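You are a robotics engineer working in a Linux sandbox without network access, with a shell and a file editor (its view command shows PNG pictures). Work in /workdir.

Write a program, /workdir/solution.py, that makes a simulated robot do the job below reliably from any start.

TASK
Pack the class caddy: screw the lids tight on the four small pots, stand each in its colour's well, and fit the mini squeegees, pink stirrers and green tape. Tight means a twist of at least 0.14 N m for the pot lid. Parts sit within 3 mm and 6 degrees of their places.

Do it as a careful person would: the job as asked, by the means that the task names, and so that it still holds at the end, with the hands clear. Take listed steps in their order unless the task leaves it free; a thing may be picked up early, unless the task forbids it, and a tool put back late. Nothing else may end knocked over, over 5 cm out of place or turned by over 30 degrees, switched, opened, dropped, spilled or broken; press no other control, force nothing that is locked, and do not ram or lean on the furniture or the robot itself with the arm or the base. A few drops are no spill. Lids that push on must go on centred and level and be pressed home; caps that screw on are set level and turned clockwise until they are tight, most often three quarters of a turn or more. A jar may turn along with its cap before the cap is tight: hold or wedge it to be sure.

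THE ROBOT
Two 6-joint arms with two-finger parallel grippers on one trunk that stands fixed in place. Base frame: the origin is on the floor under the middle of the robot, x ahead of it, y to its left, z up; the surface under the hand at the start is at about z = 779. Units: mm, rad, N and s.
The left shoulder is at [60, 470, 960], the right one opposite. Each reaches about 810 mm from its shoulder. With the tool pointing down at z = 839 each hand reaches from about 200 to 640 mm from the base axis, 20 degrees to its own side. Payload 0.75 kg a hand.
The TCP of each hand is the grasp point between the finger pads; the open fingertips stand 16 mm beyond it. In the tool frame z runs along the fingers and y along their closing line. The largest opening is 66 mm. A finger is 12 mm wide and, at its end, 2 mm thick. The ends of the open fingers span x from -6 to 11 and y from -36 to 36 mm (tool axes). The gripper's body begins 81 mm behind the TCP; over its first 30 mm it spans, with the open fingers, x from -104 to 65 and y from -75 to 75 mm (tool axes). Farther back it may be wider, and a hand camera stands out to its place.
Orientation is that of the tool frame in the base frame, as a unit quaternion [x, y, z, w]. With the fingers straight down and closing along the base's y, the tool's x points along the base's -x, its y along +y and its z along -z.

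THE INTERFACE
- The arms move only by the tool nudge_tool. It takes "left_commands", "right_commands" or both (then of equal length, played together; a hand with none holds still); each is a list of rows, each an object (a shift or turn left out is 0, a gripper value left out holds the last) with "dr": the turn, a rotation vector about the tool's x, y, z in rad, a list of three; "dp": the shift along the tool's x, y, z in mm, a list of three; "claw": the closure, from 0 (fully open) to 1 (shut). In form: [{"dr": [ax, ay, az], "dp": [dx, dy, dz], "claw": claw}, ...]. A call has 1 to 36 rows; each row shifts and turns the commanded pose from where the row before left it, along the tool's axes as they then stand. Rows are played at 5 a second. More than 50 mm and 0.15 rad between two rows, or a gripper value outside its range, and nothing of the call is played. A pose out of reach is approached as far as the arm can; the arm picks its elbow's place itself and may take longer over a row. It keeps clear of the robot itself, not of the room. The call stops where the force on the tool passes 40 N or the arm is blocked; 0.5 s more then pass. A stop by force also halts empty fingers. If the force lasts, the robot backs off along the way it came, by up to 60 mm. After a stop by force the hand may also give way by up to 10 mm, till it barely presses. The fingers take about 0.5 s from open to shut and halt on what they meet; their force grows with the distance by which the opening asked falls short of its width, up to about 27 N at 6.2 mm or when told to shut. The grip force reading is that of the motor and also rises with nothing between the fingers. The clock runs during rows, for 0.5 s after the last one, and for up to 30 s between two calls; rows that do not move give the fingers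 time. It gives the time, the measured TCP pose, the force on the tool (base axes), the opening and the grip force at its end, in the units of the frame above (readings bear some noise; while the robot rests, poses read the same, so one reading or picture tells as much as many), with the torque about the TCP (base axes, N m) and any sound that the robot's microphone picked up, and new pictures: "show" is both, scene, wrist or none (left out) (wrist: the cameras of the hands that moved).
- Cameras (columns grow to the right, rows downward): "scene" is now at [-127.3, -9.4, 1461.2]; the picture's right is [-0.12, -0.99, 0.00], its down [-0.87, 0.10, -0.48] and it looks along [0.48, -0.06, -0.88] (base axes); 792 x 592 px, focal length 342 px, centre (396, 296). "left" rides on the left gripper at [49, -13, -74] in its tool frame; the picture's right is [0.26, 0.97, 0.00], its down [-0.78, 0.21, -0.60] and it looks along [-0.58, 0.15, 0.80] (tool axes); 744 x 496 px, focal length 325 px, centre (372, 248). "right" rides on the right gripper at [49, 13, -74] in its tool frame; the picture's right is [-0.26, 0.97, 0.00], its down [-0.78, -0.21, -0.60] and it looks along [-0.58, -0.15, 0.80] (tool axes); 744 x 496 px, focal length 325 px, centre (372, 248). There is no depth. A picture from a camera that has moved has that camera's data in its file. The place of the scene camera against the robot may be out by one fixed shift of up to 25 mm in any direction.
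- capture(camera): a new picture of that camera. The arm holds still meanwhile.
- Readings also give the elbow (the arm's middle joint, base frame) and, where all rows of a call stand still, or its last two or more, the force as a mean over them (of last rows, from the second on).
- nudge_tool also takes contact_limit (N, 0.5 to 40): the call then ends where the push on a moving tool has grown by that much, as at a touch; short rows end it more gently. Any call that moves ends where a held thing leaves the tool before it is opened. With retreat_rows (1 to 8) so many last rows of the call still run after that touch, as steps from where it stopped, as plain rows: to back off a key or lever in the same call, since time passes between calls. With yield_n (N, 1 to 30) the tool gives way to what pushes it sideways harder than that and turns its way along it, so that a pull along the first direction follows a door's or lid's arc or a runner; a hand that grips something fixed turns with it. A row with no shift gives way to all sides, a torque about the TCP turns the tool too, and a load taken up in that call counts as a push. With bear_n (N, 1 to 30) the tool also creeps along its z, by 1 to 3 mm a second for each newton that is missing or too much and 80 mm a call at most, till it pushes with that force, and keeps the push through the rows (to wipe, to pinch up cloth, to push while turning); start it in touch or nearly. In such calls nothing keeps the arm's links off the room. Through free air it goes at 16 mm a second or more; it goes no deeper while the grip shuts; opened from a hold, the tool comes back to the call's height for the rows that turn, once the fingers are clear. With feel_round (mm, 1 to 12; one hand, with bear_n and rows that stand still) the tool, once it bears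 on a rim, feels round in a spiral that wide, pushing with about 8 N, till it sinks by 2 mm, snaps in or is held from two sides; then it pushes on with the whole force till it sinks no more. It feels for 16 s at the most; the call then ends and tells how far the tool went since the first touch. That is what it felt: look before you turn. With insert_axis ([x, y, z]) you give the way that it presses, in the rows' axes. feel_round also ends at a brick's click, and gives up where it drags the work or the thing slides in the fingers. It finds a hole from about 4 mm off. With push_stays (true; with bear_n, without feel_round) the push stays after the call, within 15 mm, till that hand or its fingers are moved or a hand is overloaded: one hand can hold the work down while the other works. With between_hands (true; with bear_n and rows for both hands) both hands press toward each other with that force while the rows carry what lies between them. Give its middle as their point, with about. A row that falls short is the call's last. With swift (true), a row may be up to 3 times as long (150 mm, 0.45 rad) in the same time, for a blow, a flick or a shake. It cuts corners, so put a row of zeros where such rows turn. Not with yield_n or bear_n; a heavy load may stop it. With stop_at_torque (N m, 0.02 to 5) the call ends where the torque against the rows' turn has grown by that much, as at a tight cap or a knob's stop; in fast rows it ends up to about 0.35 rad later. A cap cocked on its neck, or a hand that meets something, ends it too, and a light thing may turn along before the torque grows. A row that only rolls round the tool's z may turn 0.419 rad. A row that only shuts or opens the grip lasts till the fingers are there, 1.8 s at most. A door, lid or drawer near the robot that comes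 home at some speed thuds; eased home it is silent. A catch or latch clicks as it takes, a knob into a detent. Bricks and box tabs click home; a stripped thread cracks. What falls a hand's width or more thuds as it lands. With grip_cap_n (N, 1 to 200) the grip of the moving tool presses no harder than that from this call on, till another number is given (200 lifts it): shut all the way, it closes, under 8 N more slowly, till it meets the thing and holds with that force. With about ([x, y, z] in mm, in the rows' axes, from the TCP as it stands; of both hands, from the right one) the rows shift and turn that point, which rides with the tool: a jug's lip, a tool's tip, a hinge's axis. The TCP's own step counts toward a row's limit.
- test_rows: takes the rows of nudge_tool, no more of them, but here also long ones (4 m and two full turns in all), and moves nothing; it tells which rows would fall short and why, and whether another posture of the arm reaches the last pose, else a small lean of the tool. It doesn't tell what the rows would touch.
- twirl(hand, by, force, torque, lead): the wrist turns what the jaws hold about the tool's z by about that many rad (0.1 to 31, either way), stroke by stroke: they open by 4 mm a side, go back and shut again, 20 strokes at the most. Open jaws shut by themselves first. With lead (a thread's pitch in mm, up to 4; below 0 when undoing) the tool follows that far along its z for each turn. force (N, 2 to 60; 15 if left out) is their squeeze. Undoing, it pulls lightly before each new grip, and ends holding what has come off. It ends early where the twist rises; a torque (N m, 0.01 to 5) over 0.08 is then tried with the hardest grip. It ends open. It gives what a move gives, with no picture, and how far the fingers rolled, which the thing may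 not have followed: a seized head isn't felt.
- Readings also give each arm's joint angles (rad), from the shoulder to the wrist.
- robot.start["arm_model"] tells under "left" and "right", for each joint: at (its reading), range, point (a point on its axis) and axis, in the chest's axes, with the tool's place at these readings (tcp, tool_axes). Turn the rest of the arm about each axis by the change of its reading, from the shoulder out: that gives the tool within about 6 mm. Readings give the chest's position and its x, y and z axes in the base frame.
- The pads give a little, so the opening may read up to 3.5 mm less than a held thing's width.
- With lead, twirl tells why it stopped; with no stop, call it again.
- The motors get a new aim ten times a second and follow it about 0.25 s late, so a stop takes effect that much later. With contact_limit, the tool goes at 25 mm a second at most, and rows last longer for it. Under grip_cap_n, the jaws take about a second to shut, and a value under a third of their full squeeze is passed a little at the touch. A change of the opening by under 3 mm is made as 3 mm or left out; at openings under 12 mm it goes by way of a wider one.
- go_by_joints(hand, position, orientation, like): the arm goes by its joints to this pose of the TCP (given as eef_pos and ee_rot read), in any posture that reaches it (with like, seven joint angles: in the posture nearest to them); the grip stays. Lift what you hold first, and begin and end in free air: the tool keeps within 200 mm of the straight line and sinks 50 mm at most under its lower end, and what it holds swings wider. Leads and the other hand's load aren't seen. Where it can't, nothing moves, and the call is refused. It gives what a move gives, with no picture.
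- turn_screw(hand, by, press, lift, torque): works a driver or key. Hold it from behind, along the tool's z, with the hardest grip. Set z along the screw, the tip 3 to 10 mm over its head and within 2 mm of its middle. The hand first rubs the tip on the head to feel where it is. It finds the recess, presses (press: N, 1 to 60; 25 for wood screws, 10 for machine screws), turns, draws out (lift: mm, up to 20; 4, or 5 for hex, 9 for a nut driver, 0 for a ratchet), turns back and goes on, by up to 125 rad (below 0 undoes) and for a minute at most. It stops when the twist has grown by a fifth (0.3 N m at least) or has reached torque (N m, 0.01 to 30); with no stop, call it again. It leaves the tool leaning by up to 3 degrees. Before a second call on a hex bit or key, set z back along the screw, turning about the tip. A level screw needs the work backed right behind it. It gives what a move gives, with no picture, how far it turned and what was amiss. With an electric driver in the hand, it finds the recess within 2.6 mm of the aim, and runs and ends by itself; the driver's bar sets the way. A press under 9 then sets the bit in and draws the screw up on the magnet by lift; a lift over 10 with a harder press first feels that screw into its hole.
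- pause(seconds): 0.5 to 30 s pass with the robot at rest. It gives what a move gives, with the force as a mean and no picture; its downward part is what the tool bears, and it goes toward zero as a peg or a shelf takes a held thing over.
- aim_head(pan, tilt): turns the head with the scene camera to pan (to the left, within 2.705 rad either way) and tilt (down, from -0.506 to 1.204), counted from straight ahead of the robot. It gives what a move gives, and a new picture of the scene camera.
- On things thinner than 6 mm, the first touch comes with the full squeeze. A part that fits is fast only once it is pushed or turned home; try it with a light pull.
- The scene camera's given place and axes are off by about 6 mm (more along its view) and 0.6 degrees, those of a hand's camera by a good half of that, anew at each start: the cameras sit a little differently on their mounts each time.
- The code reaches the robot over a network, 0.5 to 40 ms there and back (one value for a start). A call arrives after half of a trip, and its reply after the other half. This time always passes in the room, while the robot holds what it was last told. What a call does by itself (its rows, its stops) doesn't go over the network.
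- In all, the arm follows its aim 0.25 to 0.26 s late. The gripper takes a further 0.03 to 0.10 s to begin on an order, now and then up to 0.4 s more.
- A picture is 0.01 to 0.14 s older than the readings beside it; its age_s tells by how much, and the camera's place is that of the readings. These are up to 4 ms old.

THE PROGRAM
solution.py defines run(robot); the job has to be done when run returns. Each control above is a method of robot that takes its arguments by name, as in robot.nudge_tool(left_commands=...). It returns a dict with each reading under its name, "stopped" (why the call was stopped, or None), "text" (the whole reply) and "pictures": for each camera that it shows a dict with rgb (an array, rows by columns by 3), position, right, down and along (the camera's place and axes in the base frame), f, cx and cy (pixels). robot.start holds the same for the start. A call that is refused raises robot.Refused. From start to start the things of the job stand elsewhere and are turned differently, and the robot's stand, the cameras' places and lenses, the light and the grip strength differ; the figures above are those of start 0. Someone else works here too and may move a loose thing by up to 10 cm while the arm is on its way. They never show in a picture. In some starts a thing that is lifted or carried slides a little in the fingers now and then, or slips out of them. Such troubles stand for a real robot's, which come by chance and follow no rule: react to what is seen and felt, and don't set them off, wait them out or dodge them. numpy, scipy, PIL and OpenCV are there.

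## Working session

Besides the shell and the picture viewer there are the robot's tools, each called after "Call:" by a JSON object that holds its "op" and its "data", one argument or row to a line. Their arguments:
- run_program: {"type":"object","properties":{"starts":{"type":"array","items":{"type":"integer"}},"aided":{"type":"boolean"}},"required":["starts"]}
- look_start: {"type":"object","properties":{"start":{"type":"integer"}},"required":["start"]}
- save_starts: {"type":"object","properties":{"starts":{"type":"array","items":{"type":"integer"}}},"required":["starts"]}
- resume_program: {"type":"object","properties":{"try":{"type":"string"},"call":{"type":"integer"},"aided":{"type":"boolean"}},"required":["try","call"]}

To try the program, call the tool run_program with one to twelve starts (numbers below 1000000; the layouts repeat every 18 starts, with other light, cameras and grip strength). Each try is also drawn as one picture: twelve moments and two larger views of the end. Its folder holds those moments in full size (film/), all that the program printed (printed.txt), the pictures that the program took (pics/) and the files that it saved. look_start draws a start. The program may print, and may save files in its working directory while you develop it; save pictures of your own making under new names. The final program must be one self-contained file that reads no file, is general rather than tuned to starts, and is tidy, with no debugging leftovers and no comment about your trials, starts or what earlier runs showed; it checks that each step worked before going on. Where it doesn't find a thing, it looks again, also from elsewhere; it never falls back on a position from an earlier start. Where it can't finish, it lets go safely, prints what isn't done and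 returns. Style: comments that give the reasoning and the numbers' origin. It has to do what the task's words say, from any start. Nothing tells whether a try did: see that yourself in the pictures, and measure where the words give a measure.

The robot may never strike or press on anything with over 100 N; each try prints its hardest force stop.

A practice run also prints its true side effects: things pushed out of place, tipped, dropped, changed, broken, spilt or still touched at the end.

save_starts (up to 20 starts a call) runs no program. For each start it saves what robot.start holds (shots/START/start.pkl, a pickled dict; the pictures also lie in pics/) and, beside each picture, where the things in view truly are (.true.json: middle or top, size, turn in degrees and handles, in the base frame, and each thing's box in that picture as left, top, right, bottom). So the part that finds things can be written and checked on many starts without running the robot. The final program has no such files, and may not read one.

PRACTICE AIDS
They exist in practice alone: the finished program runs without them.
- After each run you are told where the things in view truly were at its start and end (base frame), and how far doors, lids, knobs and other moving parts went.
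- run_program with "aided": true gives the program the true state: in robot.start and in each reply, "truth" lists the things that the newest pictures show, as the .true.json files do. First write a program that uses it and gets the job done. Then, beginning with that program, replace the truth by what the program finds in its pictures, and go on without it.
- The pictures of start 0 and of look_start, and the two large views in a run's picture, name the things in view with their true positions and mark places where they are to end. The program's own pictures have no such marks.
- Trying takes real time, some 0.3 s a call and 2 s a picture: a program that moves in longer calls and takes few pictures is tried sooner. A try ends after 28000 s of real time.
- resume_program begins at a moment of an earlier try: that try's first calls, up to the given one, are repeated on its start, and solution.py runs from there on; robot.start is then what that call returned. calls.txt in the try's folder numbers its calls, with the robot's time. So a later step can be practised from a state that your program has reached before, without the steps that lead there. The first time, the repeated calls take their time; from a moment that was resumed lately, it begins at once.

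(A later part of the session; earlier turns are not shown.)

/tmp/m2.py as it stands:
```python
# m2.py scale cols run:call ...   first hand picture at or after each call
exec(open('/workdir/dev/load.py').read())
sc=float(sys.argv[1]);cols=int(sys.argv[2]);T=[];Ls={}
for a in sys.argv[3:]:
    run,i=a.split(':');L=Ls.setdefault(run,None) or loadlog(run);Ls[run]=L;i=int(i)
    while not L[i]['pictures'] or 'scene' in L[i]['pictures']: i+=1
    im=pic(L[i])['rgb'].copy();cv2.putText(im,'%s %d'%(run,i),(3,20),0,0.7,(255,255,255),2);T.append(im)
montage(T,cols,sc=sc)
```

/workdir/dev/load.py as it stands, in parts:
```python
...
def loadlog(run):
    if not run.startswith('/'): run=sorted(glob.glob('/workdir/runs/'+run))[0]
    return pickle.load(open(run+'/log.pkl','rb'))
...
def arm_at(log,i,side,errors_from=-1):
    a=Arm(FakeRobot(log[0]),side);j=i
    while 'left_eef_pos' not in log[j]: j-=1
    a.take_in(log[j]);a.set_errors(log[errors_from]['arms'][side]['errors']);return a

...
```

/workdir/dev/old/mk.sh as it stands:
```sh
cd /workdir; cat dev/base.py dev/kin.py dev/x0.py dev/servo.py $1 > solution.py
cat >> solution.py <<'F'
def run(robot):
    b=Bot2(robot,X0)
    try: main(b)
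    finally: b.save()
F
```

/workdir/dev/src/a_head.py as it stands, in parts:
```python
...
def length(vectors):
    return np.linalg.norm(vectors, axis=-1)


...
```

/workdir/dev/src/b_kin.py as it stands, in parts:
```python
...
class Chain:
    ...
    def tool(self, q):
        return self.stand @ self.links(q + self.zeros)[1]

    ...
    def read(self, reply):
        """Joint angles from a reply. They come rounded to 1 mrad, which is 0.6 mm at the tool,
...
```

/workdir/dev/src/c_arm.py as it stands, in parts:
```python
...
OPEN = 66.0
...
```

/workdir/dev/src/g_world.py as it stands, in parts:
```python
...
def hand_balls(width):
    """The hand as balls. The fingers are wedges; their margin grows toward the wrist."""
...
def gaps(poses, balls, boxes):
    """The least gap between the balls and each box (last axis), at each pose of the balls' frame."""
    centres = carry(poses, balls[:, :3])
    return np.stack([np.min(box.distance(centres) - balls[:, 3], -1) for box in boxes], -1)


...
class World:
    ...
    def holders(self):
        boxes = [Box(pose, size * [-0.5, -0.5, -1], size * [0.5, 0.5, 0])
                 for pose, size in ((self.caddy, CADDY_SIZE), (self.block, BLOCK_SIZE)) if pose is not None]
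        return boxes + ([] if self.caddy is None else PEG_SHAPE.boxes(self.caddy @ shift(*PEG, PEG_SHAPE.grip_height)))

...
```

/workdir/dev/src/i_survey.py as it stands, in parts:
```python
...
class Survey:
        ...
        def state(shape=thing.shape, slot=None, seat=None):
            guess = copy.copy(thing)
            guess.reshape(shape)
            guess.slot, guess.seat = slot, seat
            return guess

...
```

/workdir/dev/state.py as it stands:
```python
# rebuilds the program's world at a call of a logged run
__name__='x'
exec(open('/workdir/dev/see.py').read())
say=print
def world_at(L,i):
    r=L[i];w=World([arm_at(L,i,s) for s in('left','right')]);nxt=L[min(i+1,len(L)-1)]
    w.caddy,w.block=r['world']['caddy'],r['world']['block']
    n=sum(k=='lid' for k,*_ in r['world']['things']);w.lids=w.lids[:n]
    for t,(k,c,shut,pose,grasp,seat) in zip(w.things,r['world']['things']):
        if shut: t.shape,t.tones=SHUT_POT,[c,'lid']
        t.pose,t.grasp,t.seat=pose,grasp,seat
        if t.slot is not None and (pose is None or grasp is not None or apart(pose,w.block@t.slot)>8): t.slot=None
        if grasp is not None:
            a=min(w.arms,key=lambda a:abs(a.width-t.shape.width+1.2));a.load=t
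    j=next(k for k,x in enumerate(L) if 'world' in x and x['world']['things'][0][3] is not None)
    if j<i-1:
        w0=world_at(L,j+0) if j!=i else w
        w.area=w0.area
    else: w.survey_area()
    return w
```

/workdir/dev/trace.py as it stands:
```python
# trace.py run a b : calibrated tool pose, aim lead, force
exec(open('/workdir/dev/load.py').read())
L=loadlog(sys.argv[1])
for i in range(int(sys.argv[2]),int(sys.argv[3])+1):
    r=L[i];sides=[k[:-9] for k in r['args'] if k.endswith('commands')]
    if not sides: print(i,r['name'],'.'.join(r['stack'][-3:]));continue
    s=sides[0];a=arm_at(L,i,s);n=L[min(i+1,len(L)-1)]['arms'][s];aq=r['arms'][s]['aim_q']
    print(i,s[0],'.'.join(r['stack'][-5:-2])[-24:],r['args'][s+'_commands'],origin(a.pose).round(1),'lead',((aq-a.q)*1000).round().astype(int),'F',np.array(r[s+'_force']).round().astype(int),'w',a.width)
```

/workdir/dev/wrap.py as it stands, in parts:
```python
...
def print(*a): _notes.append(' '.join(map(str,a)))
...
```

```bash
cd /workdir; cat > /tmp/t6.py <<'E'
exec(open('/workdir/dev/load.py').read())
L=loadlog(sys.argv[1]);last=None
for i,r in enumerate(L):
    t=[t for t in r.get('truth',[]) if sys.argv[2] in t['name']]
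    if t:
        c=np.array(t[0]['centre'])
        if last is None or length(c-last)>float(sys.argv[3]): print(i,c.round(1),t[0]['yaw'],t[0].get('tilt'),r['stack'][-6:]);last=c
E
python3 /tmp/t6.py 058_start6 caddy 1.5; head -12 runs/058_start6/notes.txt; python3 /tmp/t6.py 058_start14 'red paste' 6
```

```text
0 [543.  43. 800.] -86.0 0 ['_run_module_as_main', '_run_code', 'run']
72 [523.  48. 800.] -85.0 0 ['settle', 'slide', 'follow', 'send', 'play', 'play']
73 [521.  48. 800.] -85.0 0 ['settle', 'slide', 'follow', 'send', 'play', 'play']
74 [519.  46. 800.] -85.0 0 ['settle', 'slide', 'follow', 'send', 'play', 'play']
218 [519.  84. 800.] -85.0 0 ['seize', 'travel', 'follow', 'send', 'play', 'play']
[64 119] bring the caddy within reach
[65 120]   seats [ 0.11  4.24 16.82 15.64  3.47]
[65 120]   seats [ 0.03  3.87 15.44  1.98  0.81]
[78 139] shut the red pot for packing
[93 162]   hollow 0.96
[98 167]   set [ 0.94 -0.29  1.06] grasp [ 0.81 -0.18 10.24] -0.03
[99 171]   sank 2.7 depth 10.2
[104 182]   sank 4.2 depth 10.6
[125 210]   twists [0.25 0.32] friction 0.04
[136 227] shut the yellow pot for packing
[166 267]   hollow 0.95
[171 272]   set [-0.01  0.03  1.28] grasp [ 1.33 -0.16 12.23] -0.02
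0 [425. 160. 797.] -110.0 0 ['_run_module_as_main', '_run_code', 'run']
118 [422. 162. 811.] 43.0 0 ['tighten', 'slide', 'follow', 'send', 'play', 'play']
119 [423. 163. 908.] 43.0 0 ['tighten', 'travel', 'follow', 'send', 'play', 'play']
120 [348.  62. 808.] 127.0 170 ['tighten', 'travel', 'follow', 'send', 'play', 'play']
121 [354.  59. 800.] 130.0 180 ['tighten', 'travel', 'follow', 'send', 'play', 'play']
515 [353.  58. 816.] 131.0 180 ['pick', 'slide', 'follow', 'send', 'play', 'play']
519 [354.  57. 851.] 131.0 179 ['back_off', 'slide', 'follow', 'send', 'play', 'play']
521 [392. 890.  80.] -179.0 76 ['park', 'travel', 'follow', 'send', 'play', 'play']
522 [ 333. 1306.   21.] -83.0 180 ['park', 'travel', 'follow', 'send', 'play', 'play']
```

```bash
cd /workdir; python3 dev/trace.py 058_start6 214 220 | cut -c1-200; cat > /tmp/t7.py <<'E'
exec(open('/workdir/dev/state.py').read())
L=loadlog('058_start6');w=world_at(L,217)
for i in 217,218:
    s=[k[:-9] for k in L[i]['args'] if k.endswith('commands')]
    if not s: continue
    a,b=arm_at(L,i-1,s[0]),arm_at(L,i,s[0]);P=a.tool(np.linspace(a.q,b.q,60))
    print(i,s,'least gap of the hand to the caddy: %.0f'%gaps(P,hand_balls(OPEN),w.holders()[:1]).min(),L[i]['more'][:3])
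E
python3 /tmp/t7.py; sed -n '/^\[458/,/^\[540/p' runs/058_start17/notes.txt | cut -c1-220; python3 /tmp/m2.py 0.8 3 058_start17:466 058_start17:472 058_start17:838
```

```text
214 l slide.follow.send 5 [558.1 277.6 873.2] lead [ -2 -42   0   3 -10  -3] F [ 5 -2 -6] w 52.2
215 l travel.follow.send 18 [ 362.2  417.3 1074.1] lead [  0 -25  10   4  -1   3] F [10 -2  2] w 52.2
216 aim_head attempt.update.head_view
217 l pick.seize.grip 2 [ 360.4  418.1 1074.1] lead [  0 -23   7   1  -7   2] F [ 6 -2  0] w 65.2
218 l travel.follow.send 15 [402.2 -26.3 843.9] lead [  4 -13  -8  -3 -10   3] F [-9 13  2] w 65.2
219 capture pick.seize.hand_view
220 l slide.follow.send 2 [408.5 -27.1 817.3] lead [  3  -9  -9  -1 -14   3] F [-8 10  2] w 65.2
217 ['left'] least gap of the hand to the caddy: 342 []
218 ['left'] least gap of the hand to the caddy: 37 []
[458 782] DROP lid [521. 256. 847.]
shut the blue pot for packing: dropped
[458 782] SETBACK ['set_lid', 'travel', 'follow', 'send', 'play']
[465 789] shut the blue pot for packing
[469 801]   tumbled blue pot [(0.77, [556.0, 226.0, 796.0], 0.0), (0.77, [556.0, 226.0, 796.0], 0.0)]
[471 804]   tumbled lid []
[482 831]   tumbled lid []
shut the blue pot for packing: no lid is in sight
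[489 846] SETBACK ['set_lid', 'easiest']
[496 852] shut the blue pot for packing
[500 863]   tumbled blue pot [(0.71, [556.0, 226.0, 796.0], 0.0), (0.71, [556.0, 226.0, 796.0], 0.0)]
[503 871]   tumbled lid []
shut the blue pot for packing: no lid is in sight
[519 905] SETBACK ['set_lid', 'easiest']
[526 912] shut the blue pot for packing
[530 923]   tumbled blue pot [(0.78, [556.0, 225.0, 795.0], 0.0), (0.78, [556.0, 225.0, 795.0], 0.0)]
[533 933]   tumbled lid []
shut the blue pot for packing: no lid is in sight
[550 982] SETBACK ['set_lid', 'easiest']
[557 989] fit a red pot at -90 mm
[561 1001]   tumbled blue pot [(0.79, [556.0, 225.0, 795.0], 0.0), (0.79, [556.0, 225.0, 795.0], 0.0)]
[564 1012]   tumbled lid [(0.27, [627.0, -304.0, 819.0], 1.05)]
[568 1019]   tumbled lid []
[592 1065] DROP red pot [332.  75. 856.]
fit a red pot at -90 mm: dropped
[592 1065] SETBACK ['run', 'peck_home', 'goes_in', 'aim', 'travel', 'follow', 'send', 'play']
[599 1072] fit a red pot at -90 mm
[603 1087]   tumbled red pot [(0.86, [330.0, 82.0, 813.0], 0.0), (0.86, [330.0, 82.0, 813.0], 0.0)]
[607 1097]   tumbled blue pot [(0.85, [556.0, 226.0, 795.0], 0.0), (0.85, [556.0, 226.0, 795.0], 0.0)]
[610 1108]   tumbled lid []
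[615 1120]   tumbled lid []
[632 1161]   tumbled red pot [(0.84, [330.0, 82.0, 812.0], 0.01), (0.92, [330.0, 82.0, 813.0], 0.0)]
[639 1170] DROP red pot [398.  93. 876.]
fit a red pot at -90 mm: dropped
[639 1170] SETBACK ['run', 'peck_home', 'goes_in', 'aim', 'travel', 'follow', 'send', 'play']
[646 1176] fit a red pot at -90 mm
[650 1192]   tumbled red pot [(1.0, [378.0, 77.0, 813.0], 0.0), (1.0, [378.0, 77.0, 813.0], 0.0)]
[652 1202]   tumbled blue pot [(0.78, [556.0, 225.0, 795.0], 0.0), (0.78, [556.0, 225.0, 795.0], 0.0)]
[655 1212]   tumbled lid [(0.3, [303.0, -143.0, 802.0], 1.57), (0.3, [303.0, -143.0, 802.0], 1.57), (0.42, [299.0, -138.0, 820.0], 1.26)]
[659 1221]   tumbled red pot [(0.74, [378.0, 77.0, 813.0], 0.0), (0.96, [378.0, 77.0, 813.0], 0.0)]
[671 1232]   [-0.28  0.67 -6.8 ] home [  1.06  -0.04 -14.71] lean -0.00
[671 1232]   release [  0.55  -0.07 -14.71]
[675 1235]   seat red pot [0.11 0.24 0.72 0.03 0.   0.  ] True
[675 1235] fit a yellow pot at -30 mm
[679 1244]   tumbled blue pot [(0.75, [556.0, 226.0, 796.0], 0.0), (0.75, [556.0, 226.0, 796.0], 0.0)]
[682 1250]   tumbled lid [(0.34, [303.0, -57.0, 811.0], 1.71)]
[691 1265]   tumbled lid [(0.34, [491.0, 385.0, 802.0], 1.58), (0.34, [491.0, 385.0, 802.0], 1.56)]
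[716 1308]   [ 0.43  1.47 -6.42] home [  1.26  -1.65 -15.26] lean 0.14
[716 1308]   release [  0.81  -0.11 -15.28]
[720 1311]   seat yellow pot [-0.15 -0.31  0.34  0.03  0.01 -0.  ] True
[720 1311] fit a white pot at +30 mm
[724 1320]   tumbled blue pot [(0.74, [556.0, 225.0, 795.0], 0.0), (0.74, [556.0, 225.0, 795.0], 0.0)]
[727 1326]   tumbled lid [(0.5, [673.0, 377.0, 802.0], 1.57), (0.5, [673.0, 377.0, 802.0], 1.57), (0.51, [673.0, 376.0, 807.0], 1.62)]
   !! call 735 stopped in row 1 (left hand): the held thing left the tool; the commanded pose is now the measured one
fit a white pot at +30 mm: stopped in row 1 (left hand): the held thing left the tool; the commanded pose is now the measured one
[735 1336] SETBACK ['run', 'peck_home', 'goes_in', 'aim', 'travel', 'follow', 'send', 'play', 'play']
[742 1342] fit a white pot at +30 mm
[746 1361]   tumbled white pot [(1.0, [456.0, 297.0, 813.0], 0.0), (1.0, [456.0, 297.0, 813.0], 0.0)]
[748 1366]   tumbled blue pot [(0.72, [556.0, 226.0, 795.0], 0.0), (0.72, [556.0, 226.0, 795.0], 0.0)]
[750 1376]   tumbled lid [(0.48, [291.0, 299.0, 785.0], 0.0), (0.63, [316.0, 307.0, 800.0], 0.27)]
[753 1381]   tumbled white pot [(0.96, [457.0, 296.0, 813.0], 0.01), (0.97, [457.0, 296.0, 813.0], 0.0)]
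[765 1398]   [ 0.29  0.89 -6.8 ] home [  0.85  -0.04 -14.25] lean 0.24
[765 1398]   release [  0.78  -0.42 -14.24]
[769 1401]   seat white pot [0.03 0.39 0.45 0.03 0.01 0.  ] True
[769 1401] fit a tape at +15 mm
[773 1412]   tumbled blue pot [(0.76, [556.0, 226.0, 795.0], 0.0), (0.76, [556.0, 226.0, 795.0], 0.0)]
[775 1415]   tumbled lid [(0.34, [650.0, 370.0, 802.0], 1.57), (0.34, [650.0, 370.0, 802.0], 1.57), (0.36, [651.0, 369.0, 812.0], 1.66)]
[790 1452]   tumbled lid [(0.85, [461.0, -61.0, 797.0], 0.11)]
fit a tape at +15 mm: the tape is not where it was seen
[794 1457] SETBACK ['__init__', 'fetch', 'bring', 'pick', 'seize', 'sight']
[801 1464] fit a tape at +15 mm
[826 1499]   [-0.19  2.26 -2.84] [ 1.26 -0.76 -6.38] home [  0.1    0.12 -20.01] lean -0.55
[826 1499]   release [  0.1    0.19 -20.01]
[830 1503]   seat tape [ 0.72  0.35  0.04  0.01  0.   -0.  ] True
[830 1503] inspect the caddy
[834 1516]   seat red pot [ 0.61  0.65  0.67  0.02 -0.01 -0.  ] True
[834 1516]   seat yellow pot [-0.34  0.36  0.41  0.01  0.01  0.  ] True
[837 1525]   seat white pot [ 0.46  0.92  0.39 -0.01  0.    0.  ] True
[837 1525]   seat tape [ 0.97  0.3   0.14  0.04 -0.01 -0.  ] True
[837 1525] shut the blue pot for packing
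shut the blue pot for packing: no grip takes the lid to its place
[839 1530] SETBACK ['set_lid', 'easiest', 'easiest', '__init__', 'best_route']
[843 1534] shut the blue pot for packing
[846 1540]   tumbled blue pot [(0.75, [556.0, 225.0, 796.0], 0.0), (0.75, [556.0, 225.0, 796.0], 0.0)]
[849 1550]   tumbled lid [(0.49, [463.0, -62.0, 807.0], 0.0), (0.84, [463.0, -61.0, 799.0], 0.42)]
shut the blue pot for packing: no grip takes the lid to its place
[849 1550] SETBACK ['set_lid', 'easiest', 'easiest', '__init__', 'best_route']
[855 1556] shut the blue pot for packing
[859 1566]   tumbled blue pot [(0.77, [556.0, 226.0, 795.0], 0.0), (0.77, [556.0, 226.0, 795.0], 0.0)]
[862 1573]   tumbled lid [(0.82, [463.0, -60.0, 797.0], 0.26)]
shut the blue pot for packing: no grip takes the lid to its place
[862 1573] SETBACK ['set_lid', 'easiest', 'easiest', '__init__', 'best_route']
[869 1582] shut the blue pot for packing
[873 1592]   tumbled blue pot [(0.75, [556.0, 226.0, 796.0], 0.0), (0.75, [556.0, 226.0, 796.0], 0.0)]
[876 1600]   tumbled lid [(0.8, [463.0, -60.0, 797.0], 0.07)]
shut the blue pot for packing: no grip takes the lid to its place
[876 1600] SETBACK ['set_lid', 'easiest', 'easiest', '__init__', 'best_route']
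[883 1608] shut the blue pot for packing
[887 1618]   tumbled blue pot [(0.71, [556.0, 226.0, 796.0], 0.0), (0.71, [556.0, 226.0, 796.0], 0.0)]
[890 1627]   tumbled lid [(0.82, [463.0, -60.0, 797.0], 0.17)]
shut the blue pot for packing: no grip takes the lid to its place
[890 1627] SETBACK ['set_lid', 'easiest', 'easiest', '__init__', 'best_route']
Not done: shut the blue pot for packing
[898 1638] end; cpu 207 pictures 196
```

View /tmp/ov.png

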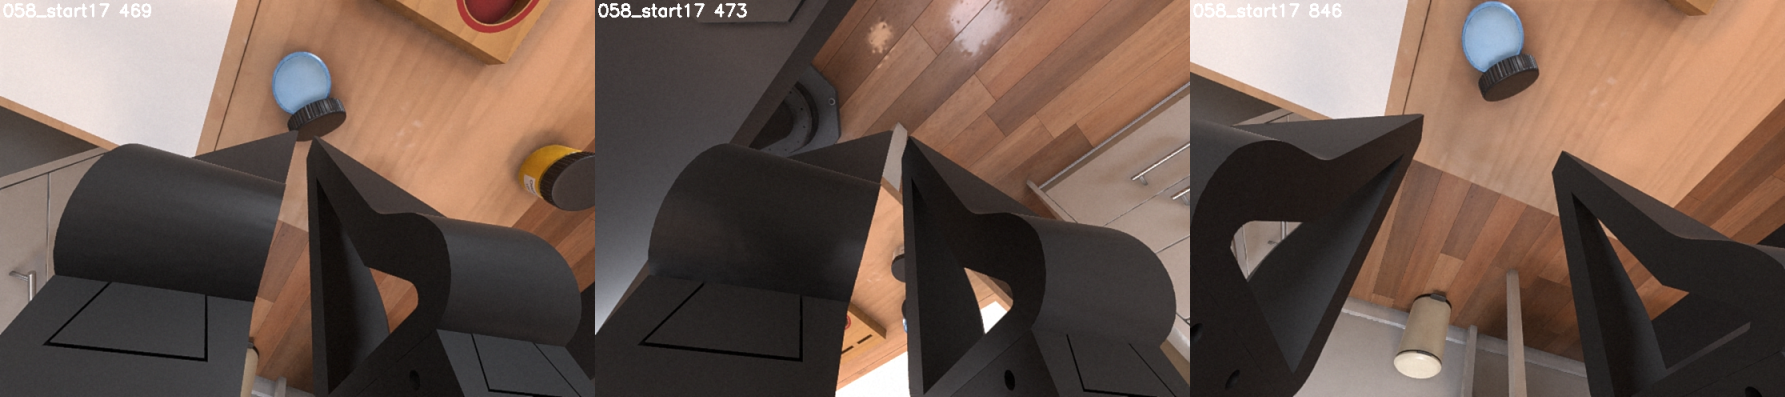

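```bash
cd /workdir; ls dev/src; wc -l dev/src/*.py; cat dev/final.sh; cat dev/mk.sh
```

```text
a_head.py
b_kin.py
c_arm.py
d_shapes.py
e_view.py
f_sight.py
g_world.py
h_calib.py
i_close.py
i_survey.py
j_plan.py
k_hands.py
l_pack.py
m_lids.py
n_job.py
   110 dev/src/a_head.py
   102 dev/src/b_kin.py
   115 dev/src/c_arm.py
   105 dev/src/d_shapes.py
   193 dev/src/e_view.py
    82 dev/src/f_sight.py
   313 dev/src/g_world.py
    83 dev/src/h_calib.py
   129 dev/src/i_close.py
   174 dev/src/i_survey.py
   170 dev/src/j_plan.py
   229 dev/src/k_hands.py
   234 dev/src/l_pack.py
   229 dev/src/m_lids.py
    90 dev/src/n_job.py
  2358 total
cd /workdir
cat dev/src/*.py | grep -vE '^\s*(if [a-z_.]+: )?say\(|^\s*self\.t(=|\+=|\.append)' > solution.py
python3 -c "import solution"
grep -nE 'say\(|self\.t\b|traceback' solution.py
wc -l solution.py
awk 'length>130{print FILENAME": "FNR": "length}' solution.py
cd /workdir; cat dev/src/*.py dev/wrap.py "$@" > solution.py; python3 -c "import solution"
```

```bash
cd /workdir; grep -n "def locate" -A95 dev/src/*.py | cut -d- -f3- | head -220
```

```text
dev/src/i_survey.py:147:    def locate(self, view, thing):
        """Search the whole table for a thing. Just how it stands is left to a close look."""
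        world, finds = self.world, []
        if thing.slot is not None and world.block is None:
            return self.find_block(view, [part for part in world.things if part.slot is not None])
        unclaimed = view.without((other for other in world.standing(but=[thing]) if other.tones[-1] == thing.tones[-1]), 1)
        near = world.caddy if thing.last_pose is None else thing.last_pose
        for guess, poses in self.whereabouts(thing):
            poses = poses[worth_matching(view, guess, poses) & unclaimed.shows(view.project(np.zeros((1, 3)), poses))[:, 0]]
            matches = match(view, guess.clearest(), poses, guess.floor()) - 0.1 * (guess.shape is not thing.shape)
            # Of equal matches the nearer is the likelier, and one that has misled before the less likely.
            scores = matches - apart(poses, near) / 4000 - 0.15 * sum(apart(poses, lead) < 20 for lead in thing.false_leads)
            if thing.pose is not None:  # another view has just shown it there
                scores += 0.3 * (apart(poses, thing.pose) < 20)
            in_holder = guess.slot is not None or guess.seat is not None
            for best in np.argsort(-scores):
                if matches[best] > FOUND and (in_holder or world.room(thing, poses[best]) > -8):
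                    finds.append((scores[best], guess, poses[best]))
                    break
        if not finds:
            return False
        _, guess, pose = max(finds, key=lambda find: find[0])
        if thing.shape is OPEN_POT and guess.shape is SHUT_POT:
            world.put_lid_on(thing, world.lost_lids()[0])
        elif guess.shape is not thing.shape:
            world.take_lid_off(thing).tumbled = True
        thing.pose, thing.slot, thing.seat = pose, guess.slot, guess.seat
        return True
```

```bash
cd /workdir; cat dev/src/a_head.py dev/src/b_kin.py dev/src/c_arm.py dev/src/d_shapes.py
```

```text
"""Pack the class caddy with two arms.

Lengths are in mm and angles in rad. A pose is a 4 x 4 matrix; arrays of poses broadcast.
"""
import copy
import itertools
from collections import Counter
from contextlib import suppress
from functools import partial

import cv2
import numpy as np
from scipy.optimize import least_squares
from scipy.spatial import Delaunay
from scipy.spatial.transform import Rotation


class Setback(Exception):
    """A step did not work out; looking again and trying anew may help."""


# ---------------------------------------------------------------------------------------------
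# Poses
# ---------------------------------------------------------------------------------------------

X, Y, Z = 0, 1, 2


def shift(x=0.0, y=0.0, z=0.0):
    xyz = np.stack(np.broadcast_arrays(x, y, z), -1)
    pose = np.tile(np.eye(4), xyz.shape[:-1] + (1, 1))
    pose[..., :3, 3] = xyz
    return pose


def turn(axis, angle):
    i, j = (axis + 1) % 3, (axis + 2) % 3
    pose = np.tile(np.eye(4), np.shape(angle) + (1, 1))
    pose[..., i, i] = pose[..., j, j] = np.cos(angle)
    pose[..., j, i], pose[..., i, j] = np.sin(angle), -np.sin(angle)
    return pose


def frame(position, axes):
    pose = np.eye(4)
    pose[:3, :3], pose[:3, 3] = axes, position
    return pose


def step_pose(step):
    """The pose for a step of six numbers: a shift and a rotation vector."""
    return frame(step[:3], cv2.Rodrigues(np.array(step[3:], float))[0])


def step_between(start, end):
    """The step, in the axes of start, that leads from one pose to the other."""
    pose = inverse(start) @ end
    return np.concatenate([pose[..., :3, 3], Rotation.from_matrix(pose[..., :3, :3]).as_rotvec()], -1)


def inverse(pose):
    return np.linalg.inv(pose)


def origin(pose):
    return pose[..., :3, 3]


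def carry(pose, points):
    """Points (n x 3) given in the frame of the pose(s), seen from the outer frame."""
    return points @ np.swapaxes(pose[..., :3, :3], -1, -2) + pose[..., None, :3, 3]


def yaw_of(pose):
    return np.arctan2(pose[..., Y, X], pose[..., X, X])


def tilt_of(pose):
    return np.arccos(np.clip(pose[..., Z, Z], -1, 1))


def length(vectors):
    return np.linalg.norm(vectors, axis=-1)


def unit(vectors):
    return vectors / np.maximum(length(vectors), 1e-9)[..., None]


def apart(a, b):
    """Distance between two poses along the table."""
    return length(origin(a)[..., :2] - origin(b)[..., :2])


def grid(xs, ys, pitch):
    """Shifts that cover a rectangle."""
    x, y = np.meshgrid(np.arange(xs[0], xs[1] + 0.01, pitch), np.arange(ys[0], ys[1] + 0.01, pitch))
    return shift(x.ravel(), y.ravel())


def combine(outer, inner):
    """Every pose of one array after every pose of another."""
    return (outer[:, None] @ inner).reshape(-1, 4, 4)


def spins(count):
    return turn(Z, np.arange(count) * 2 * np.pi / count)


DOWN = turn(Y, np.pi)  # the tool with its fingers straight down


# ---------------------------------------------------------------------------------------------
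# Kinematics
# ---------------------------------------------------------------------------------------------

# Links as robot.start["arm_model"] gives them; the upper arm is cranked by 59.55 mm.
CRANK, UPPER_ARM, FOREARM, HAND = 59.55, 300.0, 300.0, 199.7
UPPER_SPAN, CRANK_ANGLE = np.hypot(CRANK, UPPER_ARM), np.arctan2(CRANK, UPPER_ARM)
WAIST, SHOULDER, ELBOW, SWIVEL, WRIST, ROLL = range(6)
# The joints' ranges, less a margin. The elbow and the wrist stay 0.2 rad short of
# straight: there the robot, which is sent poses and not angles, could choose another posture.
JOINT_MIN = np.array([-2.9, -1.7, CRANK_ANGLE + 0.2, -2.9, 0.2, -3.0])
JOINT_MAX = np.array([2.9, 1.21, 3.0, 2.9, 2.15, 3.0])
SPARE = np.array([0.04, 0.04, 0.14, 0.04, 0.04, 0.04])  # kept by plans for later corrections: 6 mm of reach
# How far a real arm is expected to differ from its model, after the task's figures: the place
# (3) and tilt (2) of its stand, its joints' zeros (6), its camera's place (3) and turn (3).
ERROR_SPREAD = np.array([8, 8, 12] + [0.01] * 2 + [0.05] * 6 + [2.5, 2.5, 6] + [0.005] * 3)


def tool_reading(reply, side):
    return frame(reply[side + "_eef_pos"], Rotation.from_quat(reply[side + "_ee_rot"]).as_matrix())


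def camera_reading(picture):
    axes = np.transpose([picture["right"], picture["down"], picture["along"]])
    return frame(picture["position"], Rotation.from_matrix(axes).as_matrix())


class Chain:
    """One arm's geometry, both as the robot believes it and as calibrated."""

    def __init__(self, side, start):
        model = start["arm_model"][side]
        self.side = side
        self.shoulder = np.round(np.add(start["chest position"], model["point"][1]))
        handed = np.sign(model["axis"][0][Z])  # the left arm counts its turning joints the other way
        self.signs = np.array([handed, 1, 1, handed, 1, handed])
        self.given_mount = inverse(tool_reading(start, side)) @ camera_reading(start["pictures"][side])
        self.set_errors(np.zeros(len(ERROR_SPREAD)))

    def set_errors(self, errors):
        self.errors = errors
        self.stand = step_pose(np.r_[self.shoulder + errors[:3], errors[3:5], 0])
        self.zeros = errors[5:11]
        self.mount = self.given_mount @ step_pose(errors[11:])

    @staticmethod
    def links(q):
        """Frames of the elbow and of the tool, from the shoulder."""
        q = np.moveaxis(q, -1, 0)
        elbow = turn(Z, q[WAIST]) @ turn(Y, q[SHOULDER]) @ shift(CRANK, 0, UPPER_ARM) @ turn(Y, q[ELBOW])
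        wrist = elbow @ shift(z=FOREARM) @ turn(Z, q[SWIVEL]) @ turn(Y, q[WRIST])
        return elbow, wrist @ turn(Z, q[ROLL]) @ shift(z=HAND)

    def believed(self, q):
        return shift(*self.shoulder) @ self.links(q)[1]

    def elbow(self, q):
        return self.stand @ self.links(q + self.zeros)[0]

    def tool(self, q):
        return self.stand @ self.links(q + self.zeros)[1]

    def camera(self, q):
        return self.tool(q) @ self.mount

    def jacobian(self, q):
        """The tool's step, in its own axes, for each rad of each joint (6 x 6)."""
        return step_between(self.believed(q), self.believed(q + 1e-5 * np.eye(6))).T / 1e-5

    def read(self, reply):
        """Joint angles from a reply. They come rounded to 1 mrad, which is 0.6 mm at the tool,
        so they are blended with the pose reading; each weighs by the inverse of its rounding."""
        q = np.delete(reply[self.side + "_joint angles"], 2) * self.signs
        weights = np.array([10, 10, 10, 1500, 1500, 1500])
        rows = np.vstack([self.jacobian(q) * weights[:, None], 3000 * np.eye(6)])
        misfit = step_between(self.believed(q), tool_reading(reply, self.side)) * weights
        return q + np.linalg.lstsq(rows, np.r_[misfit, np.zeros(6)], rcond=None)[0]

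    def solve(self, pose, pull_in=False):
        """Joint readings that put the real tool at the pose(s); NaN where there are none.
        With pull_in, a pose that is too far out is brought in level toward the shoulder."""
        pose = inverse(self.stand) @ pose
        wrist = origin(pose) - HAND * pose[..., :3, Z]
        out, up = length(wrist[..., :2]), wrist[..., Z]
        straight, bent = UPPER_SPAN ** 2 + FOREARM ** 2, 2 * UPPER_SPAN * FOREARM
        if pull_in:
            reach = straight + bent * np.cos(JOINT_MIN[ELBOW] - CRANK_ANGLE + self.zeros[ELBOW] + SPARE[ELBOW])
            out = np.minimum(out, np.sqrt(np.maximum(reach - up ** 2, 1.0)))
        bend = np.arccos(np.clip((out ** 2 + up ** 2 - straight) / bent, -1, 1))
        rise = np.arctan2(out, up) - np.arctan2(FOREARM * np.sin(bend), UPPER_SPAN + FOREARM * np.cos(bend))
        waist = np.arctan2(wrist[..., Y], wrist[..., X])
        rest = turn(Y, -rise - bend) @ turn(Z, -waist) @ pose
        q = np.stack([waist, rise - CRANK_ANGLE, bend + CRANK_ANGLE,
                      np.arctan2(rest[..., Y, Z], rest[..., X, Z]), tilt_of(rest),
                      np.arctan2(rest[..., Z, Y], -rest[..., Z, X])], -1) - self.zeros
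        return np.where(np.all((q >= JOINT_MIN) & (q <= JOINT_MAX), -1, keepdims=True), q, np.nan)


def reached(q):
    return ~np.isnan(q[..., 0])


# ---------------------------------------------------------------------------------------------
# Driving an arm
# ---------------------------------------------------------------------------------------------

OPEN = 66.0
ROW_SHIFT, ROW_TURN, ROW_ROLL, CALL_ROWS = 45.0, 0.14, 0.4, 36  # just inside nudge_tool's limits
GENTLE = 0.35  # the share of these limits at which a hand moves close to things
# A joint sags under weight and stops short by friction, so its aim must lead it (rad). Both are
# measured in free air: upright (first row), and what is added for each rad of the shoulder's lean.
SAG = np.array([[0, -12.7, -7.5, 0, 0, 0], [0, -14.2, 0, 0, 0, 0]]) / 1000
FRICTION = np.array([[2.4, 10.7, 8.5, 3.2, 4, 2.4], [0, 7.5, 0, 0, 0, 0]]) / 1000
# The hand's own weight makes the swivel and the wrist sag too, by this much when it has its full lever.
HAND_SAG = np.array([0, 0, 0, 7, 4, 0]) / 1000
STIFFNESS = np.array([150, 230, 230, 60, 100, 10])  # N m per rad of lead, from the torque readings


class Arm(Chain):
    """Moves in joint space, since that is where friction and the arm's errors are simple."""

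    def __init__(self, robot, side):
        super().__init__(side, robot.start)
        self.robot = robot
        self.load = None  # the thing in the fingers
        self.snags = []  # tool poses at which a grip has failed
        self.take_in(robot.start)
        self.aim_from_here()

    def take_in(self, reply):
        self.reply = reply
        self.q = self.read(reply)
        self.width = reply[self.side + "_width"]

    @property
    def pose(self):
        return self.tool(self.q)

    def lead(self, q, way):
        """For joints that are falling (way -1), at rest (0) or rising (1)."""
        levers = self.believed(q)[Z, :3] @ self.jacobian(q)[:3] / HAND
        return np.dot([1, q[SHOULDER]], SAG + way * FRICTION) + HAND_SAG * levers

    def aim_from_here(self):
        self.aim, self.aim_q = tool_reading(self.reply, self.side), self.q.copy()

    def agree_on_aim(self):
        """Rows count from the robot's own aim, which it never tells. go_by_joints sets it outright."""
        aim_q = self.q + self.lead(self.q, 0)
        aim = self.believed(aim_q)
        self.take_in(self.robot.go_by_joints(hand=self.side, position=origin(aim).tolist(),
                                             orientation=Rotation.from_matrix(aim[:3, :3]).as_quat().tolist(),
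                                             like=self.reply[self.side + "_joint angles"]))
        self.aim, self.aim_q = aim, aim_q

    def play(self, rows):
        for first in range(0, len(rows), CALL_ROWS):
            self.take_in(self.robot.nudge_tool(**{self.side + "_commands": rows[first:first + CALL_ROWS]}))
            if self.reply["stopped"] or "out of reach" in self.reply["text"]:
                self.aim_from_here()  # near enough to back off by
                raise Setback(self.reply["stopped"] or f"the {self.side} hand fell short of its aim")

    def send(self, aims, pace=1.0):
        """Lead the motors' aim through these joint angles."""
        rows = []
        for aim_q in aims:
            only_roll = np.abs(aim_q - self.aim_q)[:ROLL].max() < 1e-9
            limits = pace * np.array([ROW_SHIFT, ROW_ROLL if only_roll else ROW_TURN])
            for count in itertools.count(1):
                poses = self.believed(np.linspace(self.aim_q, aim_q, count + 1))
                if np.all(length(step_between(poses[:-1], poses[1:]).reshape(-1, 2, 3)) <= limits):
                    break
            for pose in poses[1:]:
                # The robot rounds each row; doing so here keeps both counts of the aim the same.
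                step = step_between(self.aim, pose)
                rows.append({"dp": step[:3].round(1).tolist(), "dr": step[3:].round(4).tolist()})
                self.aim = self.aim @ step_pose(rows[-1]["dp"] + rows[-1]["dr"])
            self.aim_q = aim_q
        self.play(rows + [{}] * (len(rows) > 2))  # after a longer move the arm needs a row to come to rest

    def follow(self, path, pace=1.0):
        """Take the joints along a path, each aim leading its joint in the way that it is going."""
        at, lead, aims = self.q, self.aim_q - self.q, []
        for q in path:
            moves = np.abs(q - at) > 0.0007  # half a motor's count
            at, lead = np.where(moves, q, at), np.where(moves, self.lead(q, np.sign(q - at)), lead)
            aims.append(at + lead)
        self.send(aims, pace)

    def slide(self, pose):
        """Move the tool along a straight line. It ends about a mm astray, differently each time."""
        start = self.pose
        step = step_between(start, pose)
        count = int(max(length(step[:3]) / ROW_SHIFT, length(step[3:]) / ROW_TURN) / GENTLE) + 1
        path = self.solve(np.array([start @ step_pose(step * (i + 1) / count) for i in range(count)]))
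        if not reached(path).all():
            raise Setback(f"the {self.side} arm does not reach there")
        self.follow(path)

    def settle(self, pose, within, tries=4):
        """Slide to a pose, and again while the tool is farther from it than this (in x, y and z)."""
        for _ in range(tries):
            self.slide(pose)
            if length((origin(self.pose) - origin(pose)) / within) < 1:
                break

    def relax(self):
        """Stop pressing, so that the arm does not jump when it lets go of something."""
        self.send([self.q + self.lead(self.q, 0)])

    def holds(self, shape):
        return abs(self.width - shape.width + 1.2) < 3  # the pads give by about 1.2 mm

    def grip(self, width):
        self.play([{"claw": float(np.clip(1 - width / OPEN, 0, 1))}, {}])


# ---------------------------------------------------------------------------------------------
# The things, as measured in close pictures
# ---------------------------------------------------------------------------------------------

TABLE = 779.0
COLOURS = ("red", "yellow", "white", "blue")

# The caddy's frame lies in the middle of its top, x from the red well to the blue, y to the back.
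CADDY_SIZE = np.array([250.0, 125.0, 22.0])
CADDY_TOP = TABLE + CADDY_SIZE[Z]
WELLS = {colour: (x, -28.0) for colour, x in zip(COLOURS, (-90.0, -30.0, 30.0, 90.0))}
RING_RADIUS = 28.0  # outer edge of the painted ring round a well
SLOTS = {"squeegee": [(-95.0, 38.0), (-45.0, 38.0)], "stirrer": [(68.0, 38.0), (103.0, 38.0)]}
SLOT_SIZE = {"squeegee": (37.0, 5.7), "stirrer": (8.7, 4.7)}
PEG, PEG_RADIUS, PEG_HEIGHT = (15.0, 38.0), 12.0, 20.0
HOLE_DEPTH = 15.0

# The drying block's frame is in the middle of its top too, x from the squeegees to the stirrers.
BLOCK_SIZE = np.array([104.0, 90.0, 29.0])
BLOCK_SLOTS = {"squeegee": [(-24.0, -25.0), (-24.0, 25.0)], "stirrer": [(33.0, -25.0), (33.0, 25.0)]}
BLOCK_DEPTH = 24.0


def circle(radius, z, count=48):
    angles = np.linspace(0, 2 * np.pi, count, endpoint=False)
    return np.stack([radius * np.cos(angles), radius * np.sin(angles), np.full(count, z)], 1)


def drum(radius, low, high, chamfer=0.0):
    ends = [circle(radius - chamfer, low), circle(radius - chamfer, high)] if chamfer else []
    return np.vstack([circle(radius, low + chamfer), circle(radius, high - chamfer)] + ends)


def slab(*levels):
    """A flat convex part from its (width, thickness, height) at several levels."""
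    return np.array([[x * width / 2, y * thickness / 2, z] for width, thickness, z in levels
                     for x in (-1, 1) for y in (-1, 1)])


def rounded_slab(width, thickness, low, high, radius):
    corners = slab(*[(width - 2 * radius, thickness - 2 * radius, z) for z in (low + radius, high - radius)])
    ways = np.sign(corners - corners.mean(0))[:, None] * unit(np.array(list(np.ndindex(2, 2, 2))[1:]))
    return np.vstack(corners[:, None] + radius * ways)


class Box:
    """An obstacle: a box whose upright edges may be rounded, up to a cylinder."""

    def __init__(self, pose, low, high, rounded=False):
        self.into = inverse(pose @ shift(*np.add(low, high) / 2))
        self.half, self.top = np.subtract(high, low) / 2, (pose @ shift(*high))[Z, 3]
        self.radius = min(self.half[:2]) if rounded else 0.0

    def distance(self, points):
        beyond = np.abs(points @ self.into[:3, :3].T + self.into[:3, 3]) - self.half
        x, y, z = beyond[..., X] + self.radius, beyond[..., Y] + self.radius, beyond[..., Z]
        side = np.hypot(np.maximum(x, 0), np.maximum(y, 0)) + np.minimum(np.maximum(x, y), 0) - self.radius
        return np.hypot(np.maximum(side, 0), np.maximum(z, 0)) + np.minimum(np.maximum(side, z), 0)


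class Shape:
    """A thing's form as convex parts, given upright from its foot. Its own frame is at the
    height where it is gripped, and x is the way across which it is gripped."""

    def __init__(self, parts, grip_height, is_round, lying_tilt=np.pi / 2):
        self.parts = [part - [0, 0, grip_height] for part in parts]
        self.points = np.vstack(self.parts)
        self.grip_height, self.is_round = grip_height, is_round
        self.width = 2 * self.points[:, X].max()
        self.middle = shift(*(self.points.min(0) + self.points.max(0)) / 2)
        self.upright, self.lying = self.resting(np.eye(4)), self.resting(turn(X, lying_tilt))
        self.alike = spins(24 if is_round else 2)  # turns that leave it looking the same

    def boxes(self, pose):
        return [Box(pose, part.min(0), part.max(0), self.is_round) for part in self.parts]

    def foot(self, pose):
        """Height of the lowest point."""
        return carry(pose, self.points)[..., Z].min(-1)

    def resting(self, attitude):
        """The attitude (a turn), set down on the table with its middle over the origin."""
        centred = attitude @ inverse(self.middle)
        return shift(z=TABLE - self.foot(centred)) @ centred

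    def slanted(self, pose, slant):
        """The pose(s), turned about the line between the pads and set down on the table again."""
        pose = pose @ turn(X, slant)
        return shift(z=TABLE - self.foot(pose)) @ pose


LID = Shape([drum(22.7, 0, 12, 0.8)], 6, True)
OPEN_POT = Shape([drum(22, 0, 27, 1.5), drum(20.25, 26, 36)], 17, True)
SHUT_POT = Shape([drum(22, 0, 27, 1.5), drum(22.7, 27, 39, 0.8)], 33, True)
TAPE = Shape([drum(20.6, 0, 15)], 7.5, True)
CADDY = Shape([slab((*CADDY_SIZE[:2], 0), CADDY_SIZE)], CADDY_SIZE[Z], False)
PEG_SHAPE = Shape([drum(PEG_RADIUS, 0, PEG_HEIGHT)], 10, True)
# Lying, a squeegee rests on its blade's end and its thicker handle, 0.06 rad off level.
SQUEEGEE = Shape([slab((34, 1.2, 0), (36, 4.3, 5), (36, 4.3, 39)), rounded_slab(36, 9, 39, 52, 2)],
                 45, False, np.pi / 2 - 0.06)
STIRRER = Shape([slab((7.85, 3.8, 0), (7.85, 3.8, 53.2)),
                 slab(*[(width, 3.8, z) for width, z in ((7.85, 52.2), (15.6, 60.2), (15.6, 78.8), (14.4, 81.2),
                                                         (11, 83.2), (6, 84.5), (0.5, 85))])], 69, False)
```

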